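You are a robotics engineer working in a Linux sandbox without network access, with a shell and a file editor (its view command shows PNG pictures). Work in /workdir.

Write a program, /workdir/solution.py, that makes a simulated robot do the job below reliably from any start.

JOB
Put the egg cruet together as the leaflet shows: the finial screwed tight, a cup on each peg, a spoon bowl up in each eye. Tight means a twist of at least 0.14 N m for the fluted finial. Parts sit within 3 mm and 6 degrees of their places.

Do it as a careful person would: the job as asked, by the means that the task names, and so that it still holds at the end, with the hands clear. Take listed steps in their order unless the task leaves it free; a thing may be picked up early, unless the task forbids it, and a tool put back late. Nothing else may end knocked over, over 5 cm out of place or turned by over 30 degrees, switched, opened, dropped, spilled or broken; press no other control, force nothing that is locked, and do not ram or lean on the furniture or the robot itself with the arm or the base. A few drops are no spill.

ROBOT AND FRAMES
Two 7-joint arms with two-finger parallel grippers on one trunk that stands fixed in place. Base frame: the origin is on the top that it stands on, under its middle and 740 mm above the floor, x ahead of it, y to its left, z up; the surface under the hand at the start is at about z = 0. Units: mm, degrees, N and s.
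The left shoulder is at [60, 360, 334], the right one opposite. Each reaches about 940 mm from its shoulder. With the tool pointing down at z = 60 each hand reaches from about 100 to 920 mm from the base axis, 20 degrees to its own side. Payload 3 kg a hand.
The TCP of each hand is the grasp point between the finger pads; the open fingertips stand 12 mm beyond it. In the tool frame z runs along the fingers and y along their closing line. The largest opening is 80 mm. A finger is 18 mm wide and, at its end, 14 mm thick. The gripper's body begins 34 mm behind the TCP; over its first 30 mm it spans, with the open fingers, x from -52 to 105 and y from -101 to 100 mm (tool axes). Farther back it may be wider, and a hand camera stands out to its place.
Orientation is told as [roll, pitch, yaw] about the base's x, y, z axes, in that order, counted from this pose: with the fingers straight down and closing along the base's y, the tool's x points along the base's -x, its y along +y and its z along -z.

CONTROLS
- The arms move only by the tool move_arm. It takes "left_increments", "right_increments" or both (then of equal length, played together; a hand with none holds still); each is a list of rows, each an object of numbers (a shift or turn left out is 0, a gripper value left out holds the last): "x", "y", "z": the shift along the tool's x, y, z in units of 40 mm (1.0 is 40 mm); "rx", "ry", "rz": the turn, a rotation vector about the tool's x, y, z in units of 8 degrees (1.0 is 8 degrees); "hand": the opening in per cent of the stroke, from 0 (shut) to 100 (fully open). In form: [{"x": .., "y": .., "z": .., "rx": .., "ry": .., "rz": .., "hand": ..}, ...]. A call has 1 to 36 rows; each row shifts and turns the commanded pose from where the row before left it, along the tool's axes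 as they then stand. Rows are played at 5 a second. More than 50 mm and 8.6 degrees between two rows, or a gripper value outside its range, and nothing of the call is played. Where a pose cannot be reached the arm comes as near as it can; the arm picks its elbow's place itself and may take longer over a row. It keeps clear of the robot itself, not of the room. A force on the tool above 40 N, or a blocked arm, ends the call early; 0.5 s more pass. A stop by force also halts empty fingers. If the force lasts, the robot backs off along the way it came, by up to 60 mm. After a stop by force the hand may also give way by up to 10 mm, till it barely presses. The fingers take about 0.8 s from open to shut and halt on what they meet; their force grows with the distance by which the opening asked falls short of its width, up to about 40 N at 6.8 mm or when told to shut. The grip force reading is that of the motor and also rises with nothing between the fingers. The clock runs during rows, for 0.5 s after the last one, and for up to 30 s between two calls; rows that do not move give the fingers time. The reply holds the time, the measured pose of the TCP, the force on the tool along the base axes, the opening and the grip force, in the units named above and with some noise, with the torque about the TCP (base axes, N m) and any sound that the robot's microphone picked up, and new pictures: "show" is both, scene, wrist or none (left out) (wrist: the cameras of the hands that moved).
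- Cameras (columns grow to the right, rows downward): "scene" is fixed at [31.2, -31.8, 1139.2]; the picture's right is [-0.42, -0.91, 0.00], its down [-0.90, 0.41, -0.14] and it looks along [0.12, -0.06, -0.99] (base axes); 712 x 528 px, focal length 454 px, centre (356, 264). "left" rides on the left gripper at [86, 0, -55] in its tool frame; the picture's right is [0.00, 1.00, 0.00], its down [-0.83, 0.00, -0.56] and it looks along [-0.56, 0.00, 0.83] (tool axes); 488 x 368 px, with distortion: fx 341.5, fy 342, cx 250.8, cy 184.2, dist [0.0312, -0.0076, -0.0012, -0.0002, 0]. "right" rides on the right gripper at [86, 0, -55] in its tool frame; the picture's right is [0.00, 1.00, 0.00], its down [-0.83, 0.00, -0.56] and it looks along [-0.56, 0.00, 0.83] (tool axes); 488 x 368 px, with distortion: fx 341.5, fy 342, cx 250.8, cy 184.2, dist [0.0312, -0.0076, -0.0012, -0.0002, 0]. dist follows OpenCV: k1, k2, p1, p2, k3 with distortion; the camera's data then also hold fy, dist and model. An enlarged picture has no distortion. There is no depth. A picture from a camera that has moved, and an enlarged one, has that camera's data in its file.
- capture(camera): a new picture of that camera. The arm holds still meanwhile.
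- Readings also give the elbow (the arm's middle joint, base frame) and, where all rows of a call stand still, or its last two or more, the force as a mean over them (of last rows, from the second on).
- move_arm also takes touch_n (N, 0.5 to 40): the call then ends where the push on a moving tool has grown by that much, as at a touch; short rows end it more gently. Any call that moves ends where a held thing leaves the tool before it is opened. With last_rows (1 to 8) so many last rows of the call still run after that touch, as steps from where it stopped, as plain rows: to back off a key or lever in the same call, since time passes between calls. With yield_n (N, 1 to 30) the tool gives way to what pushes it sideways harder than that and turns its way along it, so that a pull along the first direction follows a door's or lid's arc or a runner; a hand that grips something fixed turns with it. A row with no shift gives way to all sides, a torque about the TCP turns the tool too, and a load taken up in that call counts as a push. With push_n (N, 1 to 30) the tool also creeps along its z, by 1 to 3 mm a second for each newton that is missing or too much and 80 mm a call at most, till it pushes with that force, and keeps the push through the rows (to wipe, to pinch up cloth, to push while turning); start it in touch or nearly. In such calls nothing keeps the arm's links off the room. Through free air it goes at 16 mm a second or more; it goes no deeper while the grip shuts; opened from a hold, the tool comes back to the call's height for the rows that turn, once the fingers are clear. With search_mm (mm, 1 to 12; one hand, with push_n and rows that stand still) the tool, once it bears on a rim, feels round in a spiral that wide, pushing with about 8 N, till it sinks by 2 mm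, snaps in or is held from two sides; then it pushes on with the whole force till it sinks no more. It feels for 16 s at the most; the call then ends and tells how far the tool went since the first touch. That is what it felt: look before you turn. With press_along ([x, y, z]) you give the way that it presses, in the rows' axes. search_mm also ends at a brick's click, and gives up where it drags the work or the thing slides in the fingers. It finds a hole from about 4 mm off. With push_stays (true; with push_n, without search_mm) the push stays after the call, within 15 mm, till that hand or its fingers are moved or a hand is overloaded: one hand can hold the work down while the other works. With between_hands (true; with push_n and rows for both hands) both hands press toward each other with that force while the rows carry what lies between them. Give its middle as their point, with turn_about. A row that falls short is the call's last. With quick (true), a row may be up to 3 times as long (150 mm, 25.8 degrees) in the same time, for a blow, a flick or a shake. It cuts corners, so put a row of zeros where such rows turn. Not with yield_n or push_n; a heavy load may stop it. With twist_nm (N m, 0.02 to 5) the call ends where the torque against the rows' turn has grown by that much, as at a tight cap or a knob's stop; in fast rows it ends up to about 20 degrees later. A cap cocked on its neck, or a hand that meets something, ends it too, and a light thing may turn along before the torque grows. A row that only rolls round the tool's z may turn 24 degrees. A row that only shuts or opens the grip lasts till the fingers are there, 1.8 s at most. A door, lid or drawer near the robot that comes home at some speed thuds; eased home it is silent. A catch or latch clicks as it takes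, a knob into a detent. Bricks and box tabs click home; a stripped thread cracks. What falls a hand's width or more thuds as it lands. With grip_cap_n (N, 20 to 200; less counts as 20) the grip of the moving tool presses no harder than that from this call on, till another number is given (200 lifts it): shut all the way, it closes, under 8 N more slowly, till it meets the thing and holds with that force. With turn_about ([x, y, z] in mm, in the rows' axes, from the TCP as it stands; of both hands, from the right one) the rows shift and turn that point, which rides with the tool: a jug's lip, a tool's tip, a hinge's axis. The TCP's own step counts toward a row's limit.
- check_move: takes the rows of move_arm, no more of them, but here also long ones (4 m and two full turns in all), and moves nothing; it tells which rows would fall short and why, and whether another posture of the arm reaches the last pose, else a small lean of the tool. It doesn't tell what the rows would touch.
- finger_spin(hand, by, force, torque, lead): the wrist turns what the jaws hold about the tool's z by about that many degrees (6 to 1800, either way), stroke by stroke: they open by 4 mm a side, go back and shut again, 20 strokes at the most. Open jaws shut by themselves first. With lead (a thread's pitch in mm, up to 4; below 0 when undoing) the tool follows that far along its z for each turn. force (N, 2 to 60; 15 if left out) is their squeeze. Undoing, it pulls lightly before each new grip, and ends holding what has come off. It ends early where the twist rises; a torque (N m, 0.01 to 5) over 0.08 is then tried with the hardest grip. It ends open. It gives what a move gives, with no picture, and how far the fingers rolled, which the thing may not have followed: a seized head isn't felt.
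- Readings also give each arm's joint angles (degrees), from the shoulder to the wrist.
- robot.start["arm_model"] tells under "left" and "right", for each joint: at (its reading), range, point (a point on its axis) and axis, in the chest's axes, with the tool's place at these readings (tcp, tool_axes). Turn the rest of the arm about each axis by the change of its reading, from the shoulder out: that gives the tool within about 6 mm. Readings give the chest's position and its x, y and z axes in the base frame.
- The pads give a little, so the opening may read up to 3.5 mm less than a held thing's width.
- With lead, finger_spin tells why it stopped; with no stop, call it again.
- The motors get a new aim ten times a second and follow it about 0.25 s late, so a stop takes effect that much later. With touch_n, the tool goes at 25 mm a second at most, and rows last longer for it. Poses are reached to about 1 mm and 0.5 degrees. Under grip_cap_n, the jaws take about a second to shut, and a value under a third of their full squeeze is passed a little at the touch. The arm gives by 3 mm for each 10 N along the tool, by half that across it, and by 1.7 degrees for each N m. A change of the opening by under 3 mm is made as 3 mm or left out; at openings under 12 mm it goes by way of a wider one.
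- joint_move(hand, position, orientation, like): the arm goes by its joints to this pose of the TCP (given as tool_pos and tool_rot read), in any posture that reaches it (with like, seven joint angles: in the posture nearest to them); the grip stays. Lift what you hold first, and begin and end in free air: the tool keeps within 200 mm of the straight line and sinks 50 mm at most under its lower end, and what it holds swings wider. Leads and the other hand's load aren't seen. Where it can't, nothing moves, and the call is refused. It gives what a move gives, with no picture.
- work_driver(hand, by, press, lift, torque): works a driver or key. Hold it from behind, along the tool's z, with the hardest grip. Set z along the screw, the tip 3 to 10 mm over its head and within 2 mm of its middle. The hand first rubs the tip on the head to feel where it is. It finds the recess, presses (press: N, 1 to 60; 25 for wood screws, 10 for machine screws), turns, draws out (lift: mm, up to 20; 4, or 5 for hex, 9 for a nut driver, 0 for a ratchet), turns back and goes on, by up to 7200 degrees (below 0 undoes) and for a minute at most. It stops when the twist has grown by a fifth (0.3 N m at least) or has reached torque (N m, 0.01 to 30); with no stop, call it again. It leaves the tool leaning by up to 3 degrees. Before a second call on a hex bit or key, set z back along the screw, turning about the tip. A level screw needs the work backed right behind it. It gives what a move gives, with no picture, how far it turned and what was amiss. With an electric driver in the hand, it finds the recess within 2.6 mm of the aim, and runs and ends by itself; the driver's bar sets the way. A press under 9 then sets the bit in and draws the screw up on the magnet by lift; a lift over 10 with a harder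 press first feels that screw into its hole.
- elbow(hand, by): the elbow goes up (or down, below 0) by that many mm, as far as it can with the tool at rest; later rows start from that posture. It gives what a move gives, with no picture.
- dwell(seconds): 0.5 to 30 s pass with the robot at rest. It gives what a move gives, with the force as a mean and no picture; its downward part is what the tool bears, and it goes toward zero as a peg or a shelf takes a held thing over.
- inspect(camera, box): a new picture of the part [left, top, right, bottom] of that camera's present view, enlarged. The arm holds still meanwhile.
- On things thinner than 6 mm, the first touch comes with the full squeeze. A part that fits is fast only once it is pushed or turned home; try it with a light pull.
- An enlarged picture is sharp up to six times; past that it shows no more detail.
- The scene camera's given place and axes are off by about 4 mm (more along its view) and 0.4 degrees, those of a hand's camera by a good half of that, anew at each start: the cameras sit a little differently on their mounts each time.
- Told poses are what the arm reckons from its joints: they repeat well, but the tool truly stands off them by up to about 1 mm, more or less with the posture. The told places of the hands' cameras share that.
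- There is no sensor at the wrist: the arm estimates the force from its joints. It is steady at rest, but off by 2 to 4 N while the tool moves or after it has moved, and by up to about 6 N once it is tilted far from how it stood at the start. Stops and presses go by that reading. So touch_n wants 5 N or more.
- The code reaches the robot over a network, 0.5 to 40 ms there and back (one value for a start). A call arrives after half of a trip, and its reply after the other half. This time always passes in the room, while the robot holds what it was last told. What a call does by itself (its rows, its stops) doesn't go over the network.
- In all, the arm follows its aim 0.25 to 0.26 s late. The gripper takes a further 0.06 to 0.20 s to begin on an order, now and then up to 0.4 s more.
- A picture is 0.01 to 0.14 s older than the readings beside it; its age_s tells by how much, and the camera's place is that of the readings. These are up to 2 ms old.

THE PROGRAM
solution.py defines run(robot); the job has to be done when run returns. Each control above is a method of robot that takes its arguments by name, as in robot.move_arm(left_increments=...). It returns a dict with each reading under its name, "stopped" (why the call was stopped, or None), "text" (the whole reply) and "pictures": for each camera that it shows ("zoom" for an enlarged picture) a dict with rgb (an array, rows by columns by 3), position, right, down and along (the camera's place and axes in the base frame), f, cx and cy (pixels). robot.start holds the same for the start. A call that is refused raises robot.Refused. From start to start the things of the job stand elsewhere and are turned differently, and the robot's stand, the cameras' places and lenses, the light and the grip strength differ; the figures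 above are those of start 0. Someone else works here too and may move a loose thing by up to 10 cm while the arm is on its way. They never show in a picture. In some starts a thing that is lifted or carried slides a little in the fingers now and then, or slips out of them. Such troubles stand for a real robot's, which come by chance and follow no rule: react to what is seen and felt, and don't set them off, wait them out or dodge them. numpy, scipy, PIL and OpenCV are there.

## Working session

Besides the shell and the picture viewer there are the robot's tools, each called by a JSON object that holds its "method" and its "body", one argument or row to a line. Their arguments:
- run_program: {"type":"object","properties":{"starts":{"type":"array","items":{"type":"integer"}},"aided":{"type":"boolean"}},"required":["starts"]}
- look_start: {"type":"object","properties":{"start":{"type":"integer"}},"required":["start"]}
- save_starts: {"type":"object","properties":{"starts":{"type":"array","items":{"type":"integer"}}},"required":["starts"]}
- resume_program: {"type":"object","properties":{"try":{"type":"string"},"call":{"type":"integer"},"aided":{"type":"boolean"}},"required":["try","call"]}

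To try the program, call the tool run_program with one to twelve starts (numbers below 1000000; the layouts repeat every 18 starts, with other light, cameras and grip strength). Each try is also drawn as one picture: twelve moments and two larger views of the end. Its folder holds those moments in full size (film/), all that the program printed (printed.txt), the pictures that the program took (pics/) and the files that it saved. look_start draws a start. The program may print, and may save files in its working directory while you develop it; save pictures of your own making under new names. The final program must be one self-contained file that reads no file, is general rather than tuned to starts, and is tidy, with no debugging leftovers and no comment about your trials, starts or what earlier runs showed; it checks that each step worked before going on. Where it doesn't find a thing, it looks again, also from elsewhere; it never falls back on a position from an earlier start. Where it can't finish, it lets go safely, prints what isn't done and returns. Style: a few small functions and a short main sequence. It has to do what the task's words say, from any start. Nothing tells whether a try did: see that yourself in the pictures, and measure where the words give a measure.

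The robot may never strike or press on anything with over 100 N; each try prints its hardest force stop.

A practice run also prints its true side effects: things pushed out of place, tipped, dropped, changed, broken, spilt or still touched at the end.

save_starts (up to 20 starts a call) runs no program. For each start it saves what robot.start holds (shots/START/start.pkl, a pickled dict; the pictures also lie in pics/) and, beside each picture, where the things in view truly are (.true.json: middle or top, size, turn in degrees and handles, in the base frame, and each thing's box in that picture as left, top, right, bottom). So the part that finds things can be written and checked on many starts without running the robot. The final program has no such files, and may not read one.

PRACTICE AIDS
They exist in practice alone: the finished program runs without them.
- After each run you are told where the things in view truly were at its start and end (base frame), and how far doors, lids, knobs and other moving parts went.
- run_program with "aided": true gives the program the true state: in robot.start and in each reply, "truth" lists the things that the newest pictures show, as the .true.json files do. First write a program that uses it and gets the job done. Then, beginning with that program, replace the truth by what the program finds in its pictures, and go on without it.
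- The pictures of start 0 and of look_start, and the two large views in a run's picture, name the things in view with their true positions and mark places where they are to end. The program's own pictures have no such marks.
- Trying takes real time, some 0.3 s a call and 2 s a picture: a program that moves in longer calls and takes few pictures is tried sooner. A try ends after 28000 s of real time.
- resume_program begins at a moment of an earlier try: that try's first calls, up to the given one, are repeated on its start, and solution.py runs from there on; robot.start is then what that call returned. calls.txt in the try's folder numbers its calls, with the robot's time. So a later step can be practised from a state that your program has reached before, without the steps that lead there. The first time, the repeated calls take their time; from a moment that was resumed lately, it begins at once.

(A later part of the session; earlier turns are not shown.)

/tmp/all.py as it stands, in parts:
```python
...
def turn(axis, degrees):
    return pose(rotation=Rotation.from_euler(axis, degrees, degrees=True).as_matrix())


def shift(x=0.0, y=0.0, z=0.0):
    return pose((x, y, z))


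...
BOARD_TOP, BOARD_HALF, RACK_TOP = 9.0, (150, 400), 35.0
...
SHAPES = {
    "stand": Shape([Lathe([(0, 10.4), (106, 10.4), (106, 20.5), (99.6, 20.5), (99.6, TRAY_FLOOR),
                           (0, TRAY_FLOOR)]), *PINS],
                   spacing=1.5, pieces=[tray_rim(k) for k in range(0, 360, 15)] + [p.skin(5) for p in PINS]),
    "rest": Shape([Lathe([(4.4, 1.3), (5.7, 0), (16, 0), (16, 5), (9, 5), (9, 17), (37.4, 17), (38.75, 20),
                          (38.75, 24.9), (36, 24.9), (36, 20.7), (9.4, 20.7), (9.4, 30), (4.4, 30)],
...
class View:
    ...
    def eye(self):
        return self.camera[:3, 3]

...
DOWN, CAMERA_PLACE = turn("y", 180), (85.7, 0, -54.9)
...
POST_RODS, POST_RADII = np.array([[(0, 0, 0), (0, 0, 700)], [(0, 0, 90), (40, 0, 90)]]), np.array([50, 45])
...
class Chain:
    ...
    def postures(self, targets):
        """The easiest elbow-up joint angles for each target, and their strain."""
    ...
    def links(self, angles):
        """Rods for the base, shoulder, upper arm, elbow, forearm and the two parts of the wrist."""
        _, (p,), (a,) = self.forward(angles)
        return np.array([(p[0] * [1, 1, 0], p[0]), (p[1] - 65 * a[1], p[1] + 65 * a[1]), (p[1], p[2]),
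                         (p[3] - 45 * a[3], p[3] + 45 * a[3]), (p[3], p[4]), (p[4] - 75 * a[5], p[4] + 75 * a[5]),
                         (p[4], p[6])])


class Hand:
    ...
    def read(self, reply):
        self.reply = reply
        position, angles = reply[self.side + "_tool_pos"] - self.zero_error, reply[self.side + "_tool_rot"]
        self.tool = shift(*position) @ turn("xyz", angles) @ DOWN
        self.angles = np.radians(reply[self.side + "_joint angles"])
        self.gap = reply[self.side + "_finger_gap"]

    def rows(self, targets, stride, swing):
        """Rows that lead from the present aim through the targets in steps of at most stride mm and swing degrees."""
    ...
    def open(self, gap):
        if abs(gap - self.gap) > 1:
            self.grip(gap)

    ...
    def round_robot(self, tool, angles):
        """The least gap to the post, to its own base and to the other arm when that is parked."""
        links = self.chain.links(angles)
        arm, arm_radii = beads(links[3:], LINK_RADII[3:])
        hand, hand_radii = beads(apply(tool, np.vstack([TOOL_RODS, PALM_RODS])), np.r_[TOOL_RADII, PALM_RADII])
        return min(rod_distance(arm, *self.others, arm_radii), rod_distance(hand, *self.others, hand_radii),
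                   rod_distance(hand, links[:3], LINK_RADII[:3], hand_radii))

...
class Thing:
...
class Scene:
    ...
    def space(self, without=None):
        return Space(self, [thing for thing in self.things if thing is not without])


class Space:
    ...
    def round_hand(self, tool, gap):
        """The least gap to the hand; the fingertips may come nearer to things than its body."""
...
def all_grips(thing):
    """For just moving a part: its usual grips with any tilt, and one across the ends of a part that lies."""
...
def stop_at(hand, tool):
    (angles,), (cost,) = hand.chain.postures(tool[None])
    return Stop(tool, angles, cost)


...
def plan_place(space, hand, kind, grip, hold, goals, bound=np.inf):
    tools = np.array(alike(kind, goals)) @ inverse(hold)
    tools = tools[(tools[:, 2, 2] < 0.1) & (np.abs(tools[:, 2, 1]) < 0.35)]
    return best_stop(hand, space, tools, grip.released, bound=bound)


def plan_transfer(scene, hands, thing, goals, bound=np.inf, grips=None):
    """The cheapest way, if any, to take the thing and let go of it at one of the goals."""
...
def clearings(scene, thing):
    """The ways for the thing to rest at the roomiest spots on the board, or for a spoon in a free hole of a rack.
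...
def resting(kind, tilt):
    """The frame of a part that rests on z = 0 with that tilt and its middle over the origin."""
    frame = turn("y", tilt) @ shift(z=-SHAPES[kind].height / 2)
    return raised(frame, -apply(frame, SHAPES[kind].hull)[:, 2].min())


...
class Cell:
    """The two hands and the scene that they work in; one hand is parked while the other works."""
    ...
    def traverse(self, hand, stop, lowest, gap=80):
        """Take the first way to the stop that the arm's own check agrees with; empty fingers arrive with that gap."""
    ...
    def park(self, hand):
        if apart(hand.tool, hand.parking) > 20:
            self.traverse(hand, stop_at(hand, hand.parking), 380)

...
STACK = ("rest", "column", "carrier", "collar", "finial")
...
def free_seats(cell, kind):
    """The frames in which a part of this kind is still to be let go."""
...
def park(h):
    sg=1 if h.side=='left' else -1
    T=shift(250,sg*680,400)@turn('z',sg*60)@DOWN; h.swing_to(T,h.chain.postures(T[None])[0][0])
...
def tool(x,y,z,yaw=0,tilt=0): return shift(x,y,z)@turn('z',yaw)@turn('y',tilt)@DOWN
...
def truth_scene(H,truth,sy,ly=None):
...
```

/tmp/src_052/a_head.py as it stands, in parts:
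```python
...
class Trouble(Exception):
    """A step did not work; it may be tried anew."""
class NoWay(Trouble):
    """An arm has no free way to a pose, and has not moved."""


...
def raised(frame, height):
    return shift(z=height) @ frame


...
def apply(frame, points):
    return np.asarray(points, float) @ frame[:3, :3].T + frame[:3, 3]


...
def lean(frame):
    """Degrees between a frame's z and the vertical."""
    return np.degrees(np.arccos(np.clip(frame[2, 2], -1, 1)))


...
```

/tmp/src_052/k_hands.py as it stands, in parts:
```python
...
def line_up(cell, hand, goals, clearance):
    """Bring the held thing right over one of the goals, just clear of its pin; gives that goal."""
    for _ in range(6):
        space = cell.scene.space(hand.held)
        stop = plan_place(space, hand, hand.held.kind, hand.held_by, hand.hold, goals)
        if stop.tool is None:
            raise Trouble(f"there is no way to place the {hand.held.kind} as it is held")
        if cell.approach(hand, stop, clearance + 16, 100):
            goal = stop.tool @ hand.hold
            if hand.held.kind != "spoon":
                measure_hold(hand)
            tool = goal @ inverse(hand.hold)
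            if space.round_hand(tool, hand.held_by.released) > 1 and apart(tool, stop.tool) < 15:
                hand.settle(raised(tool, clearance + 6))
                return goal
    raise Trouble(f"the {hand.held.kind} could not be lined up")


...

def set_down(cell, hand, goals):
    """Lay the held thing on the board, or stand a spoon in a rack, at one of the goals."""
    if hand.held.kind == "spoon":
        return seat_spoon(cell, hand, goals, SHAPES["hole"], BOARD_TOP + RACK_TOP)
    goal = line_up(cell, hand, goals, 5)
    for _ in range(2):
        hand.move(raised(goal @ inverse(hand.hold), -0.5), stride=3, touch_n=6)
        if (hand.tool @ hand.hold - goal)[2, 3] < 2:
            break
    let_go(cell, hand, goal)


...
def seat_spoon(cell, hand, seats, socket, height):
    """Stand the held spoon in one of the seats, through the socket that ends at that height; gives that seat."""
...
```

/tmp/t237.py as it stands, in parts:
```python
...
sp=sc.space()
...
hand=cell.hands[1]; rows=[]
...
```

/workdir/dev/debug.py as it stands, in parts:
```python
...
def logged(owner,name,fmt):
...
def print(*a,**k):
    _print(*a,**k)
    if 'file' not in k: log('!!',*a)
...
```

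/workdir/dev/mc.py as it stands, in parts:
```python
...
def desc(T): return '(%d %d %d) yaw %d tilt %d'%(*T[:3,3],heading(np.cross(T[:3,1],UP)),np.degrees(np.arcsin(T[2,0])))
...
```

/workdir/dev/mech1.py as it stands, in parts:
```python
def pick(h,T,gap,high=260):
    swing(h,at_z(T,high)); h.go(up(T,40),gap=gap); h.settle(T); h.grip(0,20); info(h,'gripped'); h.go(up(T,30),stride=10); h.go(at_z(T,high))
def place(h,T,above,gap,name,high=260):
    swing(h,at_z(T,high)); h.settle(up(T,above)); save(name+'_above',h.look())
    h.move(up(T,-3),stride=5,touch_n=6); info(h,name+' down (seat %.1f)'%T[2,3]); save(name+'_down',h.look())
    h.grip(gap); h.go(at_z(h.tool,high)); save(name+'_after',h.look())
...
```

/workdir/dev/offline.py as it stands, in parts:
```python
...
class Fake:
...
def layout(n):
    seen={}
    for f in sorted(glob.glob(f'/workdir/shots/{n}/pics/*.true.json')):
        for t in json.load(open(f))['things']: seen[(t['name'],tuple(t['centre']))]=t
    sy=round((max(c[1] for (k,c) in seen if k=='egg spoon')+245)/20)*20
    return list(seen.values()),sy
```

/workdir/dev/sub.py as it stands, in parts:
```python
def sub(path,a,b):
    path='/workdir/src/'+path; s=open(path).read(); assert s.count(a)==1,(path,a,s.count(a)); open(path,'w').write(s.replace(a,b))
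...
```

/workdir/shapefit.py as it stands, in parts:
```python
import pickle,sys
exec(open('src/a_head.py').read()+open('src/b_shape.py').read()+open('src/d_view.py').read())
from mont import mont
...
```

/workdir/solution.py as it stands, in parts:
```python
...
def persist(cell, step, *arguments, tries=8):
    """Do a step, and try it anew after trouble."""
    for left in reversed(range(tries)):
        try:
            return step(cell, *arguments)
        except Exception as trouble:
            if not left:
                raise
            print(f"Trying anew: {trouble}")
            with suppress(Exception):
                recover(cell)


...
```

```bash
cd /workdir && cat >> /tmp/t237.py <<'EOF'
print('---- again')
for yaw in range(-180,180,20):
  s=''
  for tilt in (-30,-20,-10,0,20,38,45,52,58):
    T=shift(143,294,16)@turn('z',yaw)@turn('y',tilt)@DOWN
    a,co=hand.chain.postures(T[None])
    s+=' | %4.0f %4.0f %4.1f'%(hand.round_robot(T,a[0]),sp.round_hand(T,36),co[0])
  print('%4d'%yaw,s)
print(hand.others)
EOF
python3 /tmp/t237.py | sed -n '/again/,$p'
```

```text
---- again
-180  |  -11    1  0.1 |  -14   13  0.1 |  -20   17  0.0 |  -33   17  0.0 |  -74   13  0.1 | -104    8  0.2 | -104    9  0.3 |  -97    3  0.3 |  -90   -4  0.4
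-160  |  -22    9  0.1 |  -29   13  0.0 |  -38   15  0.0 |  -59   15  0.0 |  -99   13  0.1 |  -91    8  0.4 |  -86    9  0.5 |  -90    3  0.6 |  -93   -4  0.7
-140  |  -50    9  0.0 |  -58   13  0.0 |  -66   14  0.0 |  -83   14  0.0 |  -83   13  0.1 |  -78    8  0.6 |  -75    9  0.9 |  -72    3  1.0 |  -70   -4  1.1
-120  |  -78    9  0.0 |  -81   13  0.0 |  -90   15  0.0 |  -86   15  0.0 |  -62   13  0.3 |  -93    8  1.0 |  -44    9  1.5 |  -40    3  1.7 |  -38   -4  2.0
-100  |  -97    9  0.0 | -100   13  0.0 |  -83   19  0.0 |  -63   19  0.0 |  -33   13  0.8 |  -49    8  2.5 |  -13    9  4.1 |  -64    3  inf |  -72   -4  inf
 -80  |  -96    9  0.6 |  -77   13  0.5 |  -57   21  0.5 |  -35   21  0.5 |  -26   13  0.9 |  -12    8  1.8 |  -34    9  1.7 |  -31    3  2.5 |  -24   -4  3.3
 -60  |  -91    9  2.4 |  -85   13  2.2 |  -59   16  2.2 |  -58   16  2.1 |  -45   13  0.6 |  -29    8  0.8 |  -24    9  1.0 |  -17    3  1.2 |  -11   -4  1.3
 -40  | -126    9  inf |  -99   13  inf |  -95   14  2.9 |  -82   14  1.6 |  -54   13  0.1 |  -22    8  0.5 |  -13    3  0.6 |   -5   -6  0.7 |    1  -13  0.8
 -20  |  -96    9  2.7 |  -94   13  1.9 |  -65   14  1.0 |  -64   14  0.4 |  -48   13  0.1 |  -21    8  0.3 |   -8    3  0.4 |    4   -6  0.4 |   12  -13  0.5
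   0  |  -94    9  1.5 |  -74   13  0.8 |  -54   17  0.2 |  -34   17  0.0 |  -30   13  0.1 |  -14    8  0.2 |   -5    3  0.2 |    5   -6  0.2 |   14  -13  0.3
  20  |  -84    9  1.0 |  -82   13  0.1 |  -70   15  0.0 |  -52   15  0.0 |  -30   13  0.0 |  -14    8  0.1 |   -8    9  0.1 |   -4    3  0.1 |   -1   -4  1.1
  40  |  -85    9  0.8 |  -80   13  0.1 |  -78   14  0.0 |  -72   14  0.0 |  -57   13  0.0 |  -44    8  0.1 |  -39    9  2.5 |  -35    3  inf |  -31   -4  inf
  60  |  -81    9  0.5 |  -61   13  0.4 |  -69   15  0.0 |  -75   15  0.0 |  -79   13  0.0 |  -73    8  2.9 |  -70    9  inf |  -66    3  inf |  -64   -4  inf
  80  |  -40    9  0.4 |  -51   13  0.8 |  -42   19  0.0 |  -55   19  0.0 |  -81   13  0.0 | -108    8  inf | -105    9  inf | -101    3  inf |  -99   -4  inf
 100  |    4    9  0.4 |  -40   13  0.4 |  -21   21  0.0 |  -35   21  0.0 |  -77   13  0.0 | -120    8  inf | -114    9  inf | -111    3  inf | -112   -4  inf
 120  |  -18    1  0.5 |  -23   13  0.1 |  -18   16  0.0 |  -34   16  0.0 |  -85   13  0.0 | -109    8  0.3 | -132    9  inf | -117    3  inf | -116   -4  inf
 140  |   14    1  0.2 |    1   13  0.1 |  -17   14  0.0 |  -34   14  0.0 |  -99   13  0.0 | -126    8  0.1 | -127    9  0.1 | -127    3  0.8 | -122   -4  inf
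 160  |   -5    1  0.2 |   -8   13  0.1 |  -18   14  0.0 |  -34   14  0.0 |  -88   13  0.1 |  -96    8  0.1 | -103    9  0.2 | -113    3  0.2 | -109   -4  0.2
(array([[[  0.        ,   0.        ,   0.        ],
        [  0.        ,   0.        , 700.        ]],

       [[  0.        ,   0.        ,  90.        ],
        [ 40.        ,   0.        ,  90.        ]],

       [[ 60.1       , 359.9       ,   0.        ],
        [ 60.1       , 359.9       , 334.        ]],

       [[ 92.453099  , 303.52379061, 334.        ],
        [ 27.746901  , 416.27620939, 334.        ]],

       [[ 60.1       , 359.9       , 334.        ],
        [ -2.13303711, 324.24940029, 641.82589857]],

       [[ 89.99370545, 325.03954317, 660.47779657],
        [ 45.30246304, 403.15927129, 660.50827704]],

       [[ 67.64808424, 364.09940723, 660.49303681],
        [403.62356446, 556.321537  , 727.01964439]],

       [[440.86995089, 491.22386656, 727.01865818],
        [366.37717804, 621.41920745, 727.0206306 ]],

       [[403.62356446, 556.321537  , 727.01964439],
        [480.02232044, 600.00134086, 619.9999975 ]]]), array([50, 45, 80, 65, 72, 72, 62, 50, 55]))
```

```bash
cd /workdir && cat build.sh && cat > dev/probe237.py <<'EOF'
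# ---- dev only: which poses beside the left base does the controller accept?
import re
def run(robot):
    cell=Cell(robot); L,R=cell.hands
    for pk,parking in enumerate((L.parking, shift(560,330,520)@turn('z',0)@DOWN, shift(60,850,520)@turn('z',90)@DOWN)):
        L.parking=parking
        cell.park(R); cell.traverse(L,stop_at(L,parking),380)
        print('parking',pk,np.degrees(L.angles).round())
        R.others=np.vstack([POST_RODS,L.chain.links(L.angles)]),R.others[1]
        for yaws,tilts in (((-20,-10,0,10,20,30),(38,45,52,58)),((100,110,120,130,140,150,160,170,180),(-20,-30))):
            mid=shift(300,200,330)@turn('z',yaws[len(yaws)//2])@turn('y',tilts[1])@DOWN
            cell.active=R; cell.traverse(R,stop_at(R,mid),330)
            for yaw in yaws:
                s=''
                for tilt in tilts:
                    T=shift(143,294,16)@turn('z',yaw)@turn('y',tilt)@DOWN
                    way=[shift(110,-40,200)@T,shift(110,-40,60)@T,shift(50,-20,40)@T,T]
                    t=robot.check_move(right_increments=R.rows(way,400,60))['text']
                    a=R.chain.postures(T[None])[0][0]
                    s+=' | %d: %s m%.0f'%(tilt,'OK' if 'fall short' not in t else 'no'+str(re.findall(r'([\d.]+) mm',t)[:2]),R.round_robot(T,a))
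                print(yaw,s)
            print(t)
    cell.park(R)
EOF
./build.sh dev/probe237.py && echo built
```

```text
#!/bin/bash
# usage: build.sh [extra files]; src/*.py then the extras
cd /workdir; python3 - "$@" <<'PY'
import glob,sys
parts=[open(f).read().strip('\n') for f in sorted(glob.glob('src/*.py'))+sys.argv[1:]]
open('solution.py','w').write('\n\n\n'.join(parts)+'\n')
PY
python3 -m py_compile solution.py
built
```

{"method": "run_program", "body": {
  "starts": [237]
}}

```text
start 237: the program ran to its end; ended at 125 s after 176 calls; force stops 0; side effects: none; picture: runs/053_start237/film.png
truly, at the start (base frame, mm): spoon rest middle [450.0, 40.0, 24.0], turned -90.0 degrees; cream column middle [328.0, 49.0, 29.0], turned 47.0 degrees; spoon carrier middle [450.0, -280.0, 17.0], turned -90.0 degrees; black collar middle [186.0, 244.0, 9.0], turned -85.0 degrees; plated egg cup middle [174.0, 2.0, 27.0], turned 109.0 degrees; egg spoon middle [254.0, -365.0, 65.0], turned -90.0 degrees; plated egg cup middle [130.0, 94.0, 27.0], turned -132.0 degrees; egg spoon middle [254.0, -415.0, 65.0], turned -90.0 degrees; plated egg cup middle [350.0, 135.0, 36.0], turned -90.0 degrees; egg spoon middle [254.0, -465.0, 65.0], turned -90.0 degrees; plated egg cup middle [492.0, 197.0, 36.0], turned -163.0 degrees; egg spoon middle [314.0, -366.0, 65.0], turned -90.0 degrees; plated egg cup middle [501.0, 275.0, 36.0], turned -23.0 degrees; egg spoon middle [314.0, -415.0, 65.0], turned -90.0 degrees; plated egg cup middle [417.0, 250.0, 36.0], turned 144.0 degrees; egg spoon middle [314.0, -465.0, 65.0], turned -90.0 degrees
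truly, at the end (base frame, mm): spoon rest middle [450.0, 40.0, 24.0], turned -90.0 degrees; cream column middle [328.0, 49.0, 29.0], turned 47.0 degrees; spoon carrier middle [450.0, -280.0, 17.0], turned -90.0 degrees; black collar middle [186.0, 244.0, 9.0], turned -85.0 degrees; plated egg cup middle [174.0, 2.0, 27.0], turned 109.0 degrees; egg spoon middle [254.0, -365.0, 65.0], turned -90.0 degrees; plated egg cup middle [130.0, 94.0, 27.0], turned -132.0 degrees; egg spoon middle [254.0, -415.0, 65.0], turned -90.0 degrees; plated egg cup middle [350.0, 135.0, 36.0], turned -90.0 degrees; egg spoon middle [254.0, -465.0, 65.0], turned -90.0 degrees; plated egg cup middle [492.0, 197.0, 36.0], turned -163.0 degrees; egg spoon middle [314.0, -366.0, 65.0], turned -90.0 degrees; plated egg cup middle [501.0, 275.0, 36.0], turned -23.0 degrees; egg spoon middle [314.0, -415.0, 65.0], turned -90.0 degrees; plated egg cup middle [417.0, 250.0, 36.0], turned 144.0 degrees; egg spoon middle [314.0, -465.0, 65.0], turned -90.0 degrees
2: no['32.0'] m5 | 58: no['32.0'] m15
0  | 38: no['55.0'] m-14 | 45: no['43.0'] m-5 | 52: no['43.0'] m5 | 58: no['43.0'] m14
10  | 38: no['53.0'] m-10 | 45: no['54.0'] m-3 | 52: no['55.0'] m5 | 58: no['55.0'] m13
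20  | 38: no['61.0'] m-13 | 45: no['63.0'] m-8 | 52: no['63.0'] m-4 | 58: no['63.0'] m-1
30  | 38: no['7.0'] m-28 | 45: no['70.0'] m-23 | 52: no['68.0'] m-19 | 58: no['47.0'] m-16
right hand would fall short: row 2, 3, 4 (row 2: the arm is stretched; short by 47.0 mm and 0.0 degrees; no clear posture reaches the last pose from here)
100  | -20: no['63.0'] m-40 | -30: no['57.0'] m4
110  | -20: no['45.0'] m-36 | -30: no['46.0'] m-38
120  | -20: no['46.0'] m-23 | -30: no['34.0'] m-18
130  | -20: no['46.0'] m5 | -30: no['32.0'] m-22
140  | -20: no['43.0'] m1 | -30: no['28.0'] m15
150  | -20: no['42.0'] m-4 | -30: no['28.0'] m4
160  | -20: no['45.0'] m-8 | -30: no['31.0'] m0
170  | -20: no['49.0'] m-11 | -30: no['34.0'] m-4
180  | -20: no['48.0'] m-14 | -30: no['42.0'] m-7
right hand would fall short: row 4 (row 4: the arm would meet the robot's body; short by 42.0 mm and 0.0 degrees; no clear posture reaches the last pose from here)
parking 2 [-91. -12.   0. 104.   0.  88.   0.]
-20  | 38: no['59.0'] m-20 | 45: no['43.0'] m-8 | 52: no['28.0'] m5 | 58: no['14.0'] m12
-10  | 38: no['57.0'] m-18 | 45: no['43.0'] m-7 | 52: no['32.0'] m5 | 58: no['32.0'] m15
0  | 38: no['55.0'] m-14 | 45: no['43.0'] m-5 | 52: no['43.0'] m5 | 58: no['43.0'] m14
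10  | 38: no['53.0'] m-10 | 45: no['54.0'] m-3 | 52: no['55.0'] m5 | 58: no['55.0'] m13
20  | 38: no['70.0'] m-13 | 45: no['63.0'] m-8 | 52: no['63.0'] m-4 | 58: no['63.0'] m-1
30  | 38: no['22.0'] m-28 | 45: no['70.0'] m-23 | 52: no['68.0'] m-19 | 58: no['47.0'] m-16
right hand would fall short: row 2, 3, 4 (row 2: the arm is stretched; short by 47.0 mm and 0.0 degrees; no clear posture reaches the last pose from here)
100  | -20: no['62.0'] m-40 | -30: no['57.0'] m4
110  | -20: no['45.0'] m-36 | -30: no['45.0'] m-38
120  | -20: no['46.0'] m-23 | -30: no['34.0'] m-18
130  | -20: no['45.0'] m5 | -30: no['31.0'] m-22
140  | -20: no['42.0'] m1 | -30: no['28.0'] m21
150  | -20: no['42.0'] m-4 | -30: no['28.0'] m9
160  | -20: no['45.0'] m-8 | -30: no['31.0'] m0
170  | -20: no['46.0'] m-11 | -30: no['34.0'] m-4
180  | -20: no['45.0'] m-14 | -30: no['42.0'] m-7
right hand would fall short: row 4 (row 4: the arm would meet the robot's body; short by 42.0 mm and 0.0 degrees; no clear posture reaches the last pose from here)
```

```bash
cd /workdir && cp dev/solution_052.py solution.py; for d in runs/03[6-9]_* runs/040_* runs/042_* runs/049_* runs/05[0-2]_*; do if [ -s $d/printed.txt ]; then echo "$d: $(cut -c1-150 $d/printed.txt | sed 's/Trying anew: //; s/did not get through: stopped in//; s/; the commanded.*//' | uniq -c | tr -s ' ' | tr '\n' '|' | cut -c1-420)"; fi; done; ls -d runs/03[6-9]_* runs/040_* runs/042_* runs/049_* runs/05[0-2]_* | wc -l
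```

```text
runs/036_start103:  1 the carrier is not in the fingers (opening 0.0 mm)|
runs/036_start73:  7 no loose finial was found| 1 Giving up: no loose finial was found. Not done: finial, tightening, cup, cup, cup, cup, cup, cup, spoon, spoon, spoon, spoon, spoon, spoon.|
runs/036_start76:  1 no loose finial was found|
runs/036_start88:  7 the finial is out of reach| 1 Giving up: the finial is out of reach. Not done: tightening, cup, cup, cup, cup, cup, cup, spoon, spoon, spoon, spoon, spoon, spoon.|
runs/037_start81:  1 the rest is not seen in its place| 6 no loose rest was found| 1 Giving up: no loose rest was found. Not done: rest, column, carrier, collar, finial, tightening, cup, cup, cup, cup, cup, cup, spoon, spoon, spoon, sp|
runs/037_start83:  1 the right hand row 11 (right hand): the held thing left the tool|
runs/037_start87:  1 the right hand row 6 (right hand): the held thing left the tool|
runs/037_start91:  1 the cup is not where it was seen| 1 the spoon is not seen in its place| 7 no loose spoon was found| 1 Giving up: no loose spoon was found. Not done: spoon.|
runs/038_start113:  1 the rest is not in the fingers (opening 9.0 mm)| 1 the rest is not in the fingers (opening 0.0 mm)| 5 no loose rest was found| 1 Giving up: no loose rest was found. Not done: rest, column, carrier, collar, finial, tightening, cup, cup, cup, cup, cup, cup, spoon, spoon, spoon, sp|
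runs/038_start120:  1 the rest is not in the fingers (opening 2.2 mm)|
runs/039_start113:  1 before [450.6, 138.8, 45.3] gap 30.4 grip 0.2 F [1.8, 1.4, 0.1] None| 1 grip [450.7, 138.8, 45.3] gap 17.4 grip 29.6 F [2.0, 1.9, 0.2] None| 1 lift [450.0, 138.9, 70.9] gap 0.0 grip 21.4 F [0.4, 1.0, 0.2] stopped in row 4 (left hand): the held thing left the tool| 1 dwell [450.0, 138.8, 70.8] gap 0.0 grip 21.5 F [0.4, 1.0, 0.2] None| 1 up [449.6, 138.5, 160.8] gap 0.0 grip 20.9 F [1.2, -0.5, -0.8] None| 1 down [44
runs/040_start126:  1 the fingers met something at the carrier|
runs/040_start128:  1 the column is not where it was seen|
runs/040_start129:  1 the cup is not where it was seen|
runs/040_start130:  1 the column does not go on| 1 the left hand row 4 (left hand): the held thing left the tool| 1 the cup is not in the fingers (opening 28.8 mm)|
runs/040_start131:  1 the left hand row 4 (left hand): the held thing left the tool| 1 the cup is not where it was seen| 4 no loose cup was found| 1 the cup is not where it was seen| 1 Giving up: no loose cup was found. Not done: cup, spoon, spoon, spoon, spoon, spoon, spoon.|
runs/040_start139:  1 the left hand did not get through: out of reach|
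runs/040_start141:  1 the cup is not where it was seen|
runs/040_start143:  3 the leaflet was not found|
runs/042_start157:  1 the carrier is not in the fingers (opening 56.6 mm)| 1 the right hand row 5 (right hand): the held thing left the tool| 6 the cup could not be taken| 1 Giving up: the cup could not be taken. Not done: placing the cups, placing the spoons.|
runs/042_start162:  1 the cup is not where it was seen|
runs/042_start165:  1 the right hand row 3 (right hand): the held thing left the tool| 1 the fingers met something at the cup|
runs/042_start167:  1 the right hand row 4 (right hand): the held thing left the tool| 1 the cup is not in the fingers (opening 31.0 mm)| 1 the left hand row 4 (left hand): the held thing left the tool|
runs/049_start198:  1 the spoon is not in the fingers (opening 0.0 mm)|
runs/049_start199:  1 the finial is not where it was seen| 1 the left hand row 5 (left hand): the held thing left the tool|
runs/049_start201:  1 the right hand row 4 (right hand): the held thing left the tool|
runs/049_start202:  1 the carrier is not seen in its place| 6 no loose carrier was found| 1 Giving up: no loose carrier was found. Not done: placing the carrier, placing the collar, placing the finial, tightening the finial, placing the cups,|
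runs/049_start203:  1 the left hand row 7 (left hand): the held thing left the tool| 1 the right hand row 5 (right hand): the held thing left the tool|
runs/049_start204:  1 the cup is not where it was seen|
runs/049_start211:  1 the carrier is not where it was seen| 1 the left hand did not get through: out of reach|
runs/049_start213:  1 the column is not where it was seen|
runs/049_start214:  1 the cup is not where it was seen|
runs/050_start216:  1 the right hand row 4 (right hand): the held thing left the tool|
runs/050_start218:  1 the finial is not where it was seen| 1 the spoon is not in the fingers (opening 0.0 mm)|
runs/050_start229:  1 the collar is not where it was seen|
runs/050_start230:  1 the spoon is not where it was seen|
runs/051_start230:  1 the column is not where it was seen| 1 the spoon is not where it was seen|
runs/052_start235:  1 the cup is not where it was seen|
runs/052_start237:  1 the collar is not where it was seen| 6 the collar could not be taken| 1 Giving up: the collar could not be taken. Not done: placing the collar, placing the finial, tightening the finial, placing the cups, placing the spoon|
runs/052_start240:  1 the fingers met something at the cup| 1 the right hand row 3 (right hand): the held thing left the tool| 5 there is no way to place the cup as it is held| 1 Giving up: there is no way to place the cup as it is held. Not done: placing the cups, placing the spoons.|
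runs/052_start241:  1 the fingers met something at the finial|
runs/052_start242:  1 the cup is not in the fingers (opening 31.4 mm)| 1 the spoon is not in the fingers (opening 0.0 mm)|
runs/052_start254:  1 the cup is not in the fingers (opening 0.0 mm)|
runs/052_start261:  1 the left hand row 4 (left hand): the held thing left the tool|
runs/052_start263:  1 the carrier is not in the fingers (opening 0.0 mm)|
82
```

```bash
cd /workdir && grep -n -B12 -A10 "spoon is not in the fingers" runs/049_start198/log.txt | cut -c1-200; echo ------; grep -n -B6 -A12 "spoon is not where" runs/051_start230/log.txt | cut -c1-200; echo; for d in runs/049_start199 runs/049_start201 runs/049_start203 runs/042_start165 runs/042_start167 runs/040_start130 runs/037_start83 runs/037_start87; do echo $d; grep -B3 "left the tool" $d/log.txt | grep -E "choose_plan|\* move" | cut -c1-170; done
```

```text
129-[621 1244s]   usual d [-0.  -0.  -0.  -0.  -0.1  0. ] share 0.76 ev 17
130-[621 1244s]   see_held spoon d [ 0.3 -0.1 -0.7  0.1  1.9 -1.4] share 0.70 shown 0.46 ev 16 (369.0 -91.4 116.7) ln 1.8
131-[621 1244s]   ways_to_socket eye d [ 1.5  0.5  0.  -0.  -0.  -0. ] share 0.74 shown 0.73 ev 29 (371.6 -92.6 95.5) ln 0.0
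132-[621 1244s] ways_to_socket [0.04 0.4 ] seen [-0.06  0.49] cpu 2
133-[623 1248s]   usual d [-0.  -0.  -0.   0.  -0.1  0. ] share 0.72 ev 15
134-[623 1248s]   see_held spoon d [-0.  -0.5  0.   0.5 -0.2  5.9] share 0.65 shown 0.47 ev 16 (372.6 -92.8 98.6) ln 0.5
135-[623 1248s]   ways_to_socket eye d [ 1.5  0.5  0.  -0.  -0.  -0. ] share 0.70 shown 0.57 ev 21 (371.6 -92.6 95.5) ln 0.0
136-[623 1248s] ways_to_socket [-0.69  0.51] seen [-0.78  0.56] cpu 3
137-[628 1258s]   seen_in_seat bowl d [-1.  -0.4  0.  -1.7 -0.  -1.1] share 0.85 shown 1.00 ev 24 (368.8 -91.2 45.5) ln 1.7
138-[634 1272s] choose_plan spoon [ 314. -414.   64.] left cost 1.3 | (315 -412 113) yaw 90 tilt 29 -> (384 -120 178) yaw -89 tilt 29 cpu 1
139-[636 1273s]   sees bowl d [ 0.3  0.   0.   0.  -0.8 -0.2] share 0.74 shown 1.00 ev 17 (314.9 -414.1 9.0) ln 0.8
140-[644 1287s]   * move_arm row 5 (left hand): the held thing left the tool;   [314.4, -412.5, 160.5] F [0.1, 0.7, -0.3] gap 0.0
141:[644 1287s] !! Trying anew: the spoon is not in the fingers (opening 0.0 mm)
142-[647 1291s] drop [('spoon', [314.0, -414.0, 111.0])] cpu 0
143-[652 1296s]   sees bowl d [ 0.3  0.2 -0.  -2.5  3.3 -0.2] share 0.18 shown 1.00 ev -8 (313.5 -364.7 9.0) ln 4.2
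144-[663 1328s] choose_plan spoon [ 314. -464.   64.] right cost 2.5 | (316 -464 109) yaw 0 tilt 45 -> (383 -119 173) yaw -179 tilt 45 cpu 5
145-[665 1329s]   sees bowl d [-0.8 -0.1 -0.  -0.1 -1.2 -0.2] share 0.79 shown 1.00 ev 25 (313.9 -464.2 9.0) ln 1.2
146-[673 1342s] take gap 18.0 cpu 0
147-[677 1349s]   usual d [-0.4  0.2  1.2  0.2 -0.9  0.2] share 0.76 ev 26
148-[677 1349s]   see_held spoon d [-0.3  0.3  1.   0.2 -0.9  0.3] share 0.76 shown 0.84 ev 27 (415.2 -296.8 120.0) ln 1.3
149-[677 1349s] gauge_spoon (415 -296 219) yaw 89 tilt 44 (415.4 -297.1 120.5) ln 1.1 cpu 3
150-[685 1362s]   usual d [ 0.7  0.1  0.1  0.8  1.4 -2.6] share 0.54 ev 13
151-[685 1362s]   see_held spoon d [ 0.6 -0.2  1.3  1.2  0.3 -5.5] share 0.70 shown 0.85 ev 23 (384.9 -120.6 118.3) ln 1.1
------
120-[639 1258s]   see_held cup d [-0.5 -0.2 -0.4 -0.1  1.  -0.1] share 0.71 shown 0.58 ev 68 (291.8 -157.1 56.9) ln 1.0
121-[642 1264s] lower True dz -0.9 cpu 0
122-[646 1268s]   seen_in_seat cup d [-0.3  0.6 -0.4 -0.   0.5  0. ] share 0.73 shown 1.00 ev 123 (290.6 -158.5 25.1) ln 0.5
123-[652 1280s] choose_plan spoon [ 314. -365.   64.] left cost 1.1 | (315 -363 113) yaw 90 tilt 29 -> (371 -95 178) yaw -29 tilt 29 cpu 1
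124-[654 1281s]   sees bowl d [-0.4 -0.2  0.   1.7  0.1  1.1] share 0.52 shown 1.00 ev 8 (313.9 -365.0 9.0) ln 1.7
125-[654 1281s] drop [('spoon', [314.0, -365.0, 64.0])] cpu 0
126:[654 1281s] !! Trying anew: the spoon is not where it was seen
127-[671 1323s] choose_plan spoon [ 314. -465.   64.] right cost 2.6 | (316 -465 109) yaw 0 tilt 45 -> (369 -96 173) yaw -119 tilt 44 cpu 5
128-[673 1325s]   sees bowl d [-0.4  0.   0.  -0.1 -1.4 -0.1] share 0.70 shown 1.00 ev 20 (314.4 -465.4 9.0) ln 1.4
129-[680 1336s] take gap 18.1 cpu 0
130-[684 1343s]   usual d [ 0.2  0.   1.3  0.4 -0.6  0.1] share 0.71 ev 23
131-[684 1343s]   see_held spoon d [ 0.3  0.1  0.9  0.3 -0.6  0.5] share 0.70 shown 0.85 ev 24 (466.1 -278.3 119.8) ln 0.6
132-[684 1343s] gauge_spoon (465 -279 219) yaw -89 tilt 45 (466.0 -278.4 120.4) ln 0.6 cpu 2
133-[690 1353s]   usual d [ 0.6  0.1  0.1  0.4  0.5 -2.6] share 0.62 ev 18
134-[690 1353s]   see_held spoon d [ 0.5 -0.3  0.6  0.6  0.4 -4.9] share 0.66 shown 0.84 ev 21 (371.5 -95.4 117.7) ln 0.7
135-[690 1353s]   ways_to_socket eye d [ 0.8  0.9  0.  -0.   0.  -0. ] share 0.56 shown 0.73 ev 15 (371.1 -93.4 95.5) ln 0.0
136-[690 1353s] ways_to_socket [0.52 1.6 ] seen [-0.33  1.95] spin 2.7 cpu 2
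137-[694 1363s]   usual d [ 0.3 -0.2  1.4  0.7  0.3 -4.6] share 0.73 ev 25
138-[694 1363s]   see_held spoon d [ 0.5 -0.2  0.7  0.7  0.3 -4.6] share 0.72 shown 0.83 ev 25 (466.6 -277.4 120.0) ln 0.7

runs/049_start199
[557 1118s] choose_plan cup [332. 237.  36.] left cost 0.2 | (333 236 60) yaw -15 tilt 37 -> (356 -196 76) yaw -60 tilt 38 cpu 1
[569 1134s]   * move_arm row 5 (left hand): the held thing left the tool;   [331.3, 236.3, 194.7] F [-0.6, 0.1, 0.7] gap 15.6
runs/049_start201
[423 830s] choose_plan cup [350. 135.  36.] right cost 0.1 | (351 136 60) yaw 44 tilt 44 -> (355 -43 76) yaw 60 tilt 45 cpu 1
[434 843s]   * move_arm row 4 (right hand): the held thing left the tool;   [353.6, 125.4, 129.4] F [0.8, 0.9, 0.4] gap 21.4
runs/049_start203
[402 802s] choose_plan cup [401. 355.  36.] left cost 0.1 | (403 355 60) yaw 14 tilt 44 -> (421 -59 76) yaw -45 tilt 45 cpu 1
[414 818s]   * move_arm row 7 (left hand): the held thing left the tool;   [437.5, 310.9, 164.1] F [2.7, 2.8, -1.9] gap 31.8
[502 954s] choose_plan cup [283. 187.  36.] right cost 0.2 | (284 188 60) yaw 44 tilt 44 -> (421 -57 76) yaw 0 tilt 45 cpu 2
[514 970s]   * move_arm row 5 (right hand): the held thing left the tool;   [293.0, 181.4, 189.5] F [0.3, -0.3, -0.9] gap 17.1
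runs/042_start165
[328 571s] choose_plan finial [ 455. -439.   22.] right cost 0.6 | (456 -437 28) yaw 60 tilt 30 -> (361 -115 155) yaw -149 tilt -60 cpu 0
[340 587s]   * move_arm row 3 (right hand): the held thing left the tool;   [453.4, -437.0, 156.7] F [-0.3, 0.6, 1.2] gap 12.8
runs/042_start167
[147 281s] choose_plan column [489.  55.  29.] right cost 1.5 | (487 57 32) yaw 134 tilt 51 -> (355 -17 79) yaw 75 tilt 52 cpu 1
[159 297s]   * move_arm row 4 (right hand): the held thing left the tool;   [487.3, 55.9, 171.3] F [1.5, 2.1, -1.5] gap 0.5
[475 970s] choose_plan cup [402. 356.  36.] left cost 0.1 | (404 356 60) yaw 14 tilt 44 -> (421 -58 76) yaw -44 tilt 45 cpu 1
[485 984s]   * move_arm row 4 (left hand): the held thing left the tool;   [404.4, 355.5, 85.9] F [-0.6, 1.1, 1.1] gap 31.0
[503 1015s] choose_plan cup [402. 356.  36.] left cost 0.1 | (403 356 60) yaw 14 tilt 45 -> (421 -58 76) yaw -44 tilt 45 cpu 1
[515 1031s]   * move_arm row 4 (left hand): the held thing left the tool;   [413.4, 345.3, 161.6] F [-0.1, 1.7, 0.0] gap 26.4
runs/040_start130
[486 989s] choose_plan cup [343. 156.  36.] left cost 0.2 | (344 155 60) yaw -15 tilt 37 -> (356 -196 76) yaw -59 tilt 38 cpu 1
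[496 1003s]   * move_arm row 4 (left hand): the held thing left the tool;   [344.3, 154.6, 165.0] F [-1.5, -1.3, 0.3] gap 15.1
[549 1087s] choose_plan cup [268. 185.  36.] right cost 0.9 | (269 186 60) yaw 29 tilt 44 -> (356 -197 76) yaw -59 tilt 45 cpu 4
[559 1101s]   * move_arm row 4 (right hand): the held thing left the tool;   [268.7, 186.7, 84.6] F [-0.4, 2.0, -3.2] gap 28.8
runs/037_start83
[438 850s] choose_plan cup [219. 160.  36.] right cost 0.4 | (220 160 60) yaw 14 tilt 44 -> (289 19 76) yaw 119 tilt 45 cpu 1
[450 866s]   * move_arm row 11 (right hand): the held thing left the tool;   [248.7, 61.6, 112.5] F [-0.9, -2.0, -3.0] gap 30.4
runs/037_start87
[541 1048s] choose_plan cup [232. 312.  36.] right cost 1.5 | (233 312 60) yaw 0 tilt 45 -> (287 117 76) yaw 179 tilt 45 cpu 2
[552 1063s]   * move_arm row 6 (right hand): the held thing left the tool;   [238.1, 300.6, 181.6] F [-4.0, 1.1, 0.7] gap 20.6
```

```bash
cd /workdir && cat dev/sub.py && python3 - <<'EOF'
import sys; sys.path.insert(0,'dev')
from sub import sub
sub('k_hands.py','''            raise Trouble(f"there is no way to place the {hand.held.kind} as it is held")''',
'''            raise NoWay(f"there is no way to place the {hand.held.kind} as it is held")''')
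sub('k_hands.py','''def set_down(cell, hand, goals):
    """Lay the held thing on the board, or stand a spoon in a rack, at one of the goals."""
    if hand.held.kind == "spoon":
        return seat_spoon(cell, hand, goals, SHAPES["hole"], BOARD_TOP + RACK_TOP)
    goal = line_up(cell, hand, goals, 5)
''','''def as_it_hangs(hand, goals):
    """The frames in which the held thing touches the board at the goals' spots when the hand is upright."""
    frame = DOWN @ hand.hold
    frame = raised(frame, BOARD_TOP - min(apply(frame, hand.held.shape.hull)[:, 2].min(), -15))
    return [shift(*goal[:2, 3]) @ turn("z", yaw) @ frame for goal in goals for yaw in range(0, 360, 90)]


def set_down(cell, hand, goals):
    """Lay the held thing on the board, or stand a spoon in a rack, at one of the goals."""
    if hand.held.kind == "spoon":
        return seat_spoon(cell, hand, goals, SHAPES["hole"], BOARD_TOP + RACK_TOP)
    try:
        goal = line_up(cell, hand, goals, 5)
    except NoWay:
        goal = line_up(cell, hand, as_it_hangs(hand, goals), 5)
''')
sub('a_head.py','''    """An arm has no free way to a pose, and has not moved."""''','''    """An arm has no free way to a pose, and has not set out for it."""''')
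EOF
cat > /tmp/t240.py <<'EOF'
import sys; sys.argv=['x']
exec(open('/workdir/dev/mc.py').read())
n=240%18
cell=Cell(Fake(n)); truth,sy=layout(n); sc=cell.scene=truth_scene(None,truth,sy)
sc.things=[t for t in sc.things if t.kind not in STACK+('cup',)]
for k in STACK+('cup',)*5:
    t=Thing(k,np.eye(4)); sc.things.append(t); t.frame=t.seat=free_seats(cell,k)[0]
c=Thing('cup',shift(578,225,0)@resting('cup',180)); sc.things.append(c)
goals=clearings(sc,c); print(sy,len(goals),[g[:2,3].round() for g in goals[::6]])
p=plan_transfer(sc,cell.hands,c,goals,np.inf,all_grips(c)); print(p.hand.side,p.cost,desc(p.pick.tool),desc(p.place.tool))
h=p.hand; h.held,h.held_by=c,p.grip
for d in range(-20,21,5):
    h.hold=turn('y',d)@p.hold; t0=time.time()
    a=plan_place(sc.space(c),h,'cup',p.grip,h.hold,goals); t1=time.time()
    b=plan_place(sc.space(c),h,'cup',p.grip,h.hold,as_it_hangs(h,goals))
    print(d,'regular',a.tool is not None and desc(a.tool),round(a.cost,1),'%.0fs'%(t1-t0),'| hanging',b.tool is not None and desc(b.tool),round(b.cost,1),'lean %.0f'%lean(b.tool@h.hold),'%.0fs'%(time.time()-t1))
EOF
/usr/bin/time -v python3 /tmp/t240.py 2>&1 | grep -vE "^\s+[A-Z]" ; /usr/bin/time -f %MkB python3 /tmp/t240.py 2>&1 | tail -1
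```

```text
def sub(path,a,b):
    path='/workdir/src/'+path; s=open(path).read(); assert s.count(a)==1,(path,a,s.count(a)); open(path,'w').write(s.replace(a,b))
def cut(path,a,b,new):
    """replace from the start of a up to (not including) b; b=None: to the end"""
    path='/workdir/src/'+path; s=open(path).read(); assert s.count(a)==1,(path,a,s.count(a)); i=s.index(a); j=len(s) if b is None else s.index(b,i+1)
    open(path,'w').write(s[:i]+new+s[j:])
bash: line 661: /usr/bin/time: No such file or directory
bash: line 661: /usr/bin/time: No such file or directory
```

```bash
cd /workdir && echo "import resource; print(resource.getrusage(0).ru_maxrss//1024,'MB')" >> /tmp/t240.py && python3 /tmp/t240.py
```

```text
-120 18 [array([228., 220.]), array([308., 220.]), array([388., 220.])]
left 0.6285898099434304 (580 225 59) yaw 0 tilt 61 (447 220 27) yaw 180 tilt -35
-20 regular (447 220 27) yaw 180 tilt -15 0.0 0s | hanging (442 220 41) yaw -87 tilt 0 0.0 lean 98 0s
-15 regular (447 220 27) yaw 180 tilt -20 0.0 0s | hanging (442 220 46) yaw -86 tilt 0 0.0 lean 103 0s
-10 regular (447 220 27) yaw 180 tilt -25 0.0 0s | hanging (442 220 50) yaw -85 tilt 0 0.0 lean 108 0s
-5 regular (447 220 27) yaw 180 tilt -30 0.0 0s | hanging (442 220 54) yaw -84 tilt 0 0.0 lean 113 0s
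0 regular (447 220 27) yaw 180 tilt -35 0.0 0s | hanging (442 220 58) yaw -82 tilt 0 0.0 lean 118 0s
5 regular (447 220 27) yaw 180 tilt -40 4.2 0s | hanging (442 220 61) yaw -81 tilt 0 0.0 lean 123 0s
10 regular False inf 0s | hanging (442 220 64) yaw -80 tilt 0 0.0 lean 128 0s
15 regular False inf 0s | hanging (442 220 67) yaw -79 tilt 0 0.0 lean 133 0s
20 regular False inf 0s | hanging (429 242 69) yaw 66 tilt 3 0.0 lean 138 0s
121 MB
```

```bash
cd /workdir && cat > dev/hang.py <<'EOF'
# ---- dev only: forces the as_it_hangs fallback once for each kind; spoons are skipped
HANG={'rest':1,'column':1,'carrier':1,'collar':1,'finial':1,'cup':2,'armed':0}
_take3=take
def take(cell,plan):
    _take3(cell,plan); k=plan.thing.kind
    if HANG.get(k,0)>0 and sys._getframe(1).f_code.co_name=='fetch':
        HANG[k]-=1; HANG['armed']=1; raise Trouble('test: lay it down')
_line_up=line_up
def line_up(cell,hand,goals,clearance):
    if HANG['armed']:
        HANG['armed']=0; raise NoWay('test')
    return _line_up(cell,hand,goals,clearance)
logged(None,'set_down',lambda r,c,h,g:desc(h.tool))
_pip=put_in_place
def put_in_place(cell,kind):
    if kind=='spoon': return
    return _pip(cell,kind)
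EOF
./build.sh dev/debug.py dev/hang.py
```

```text
(no output)
```

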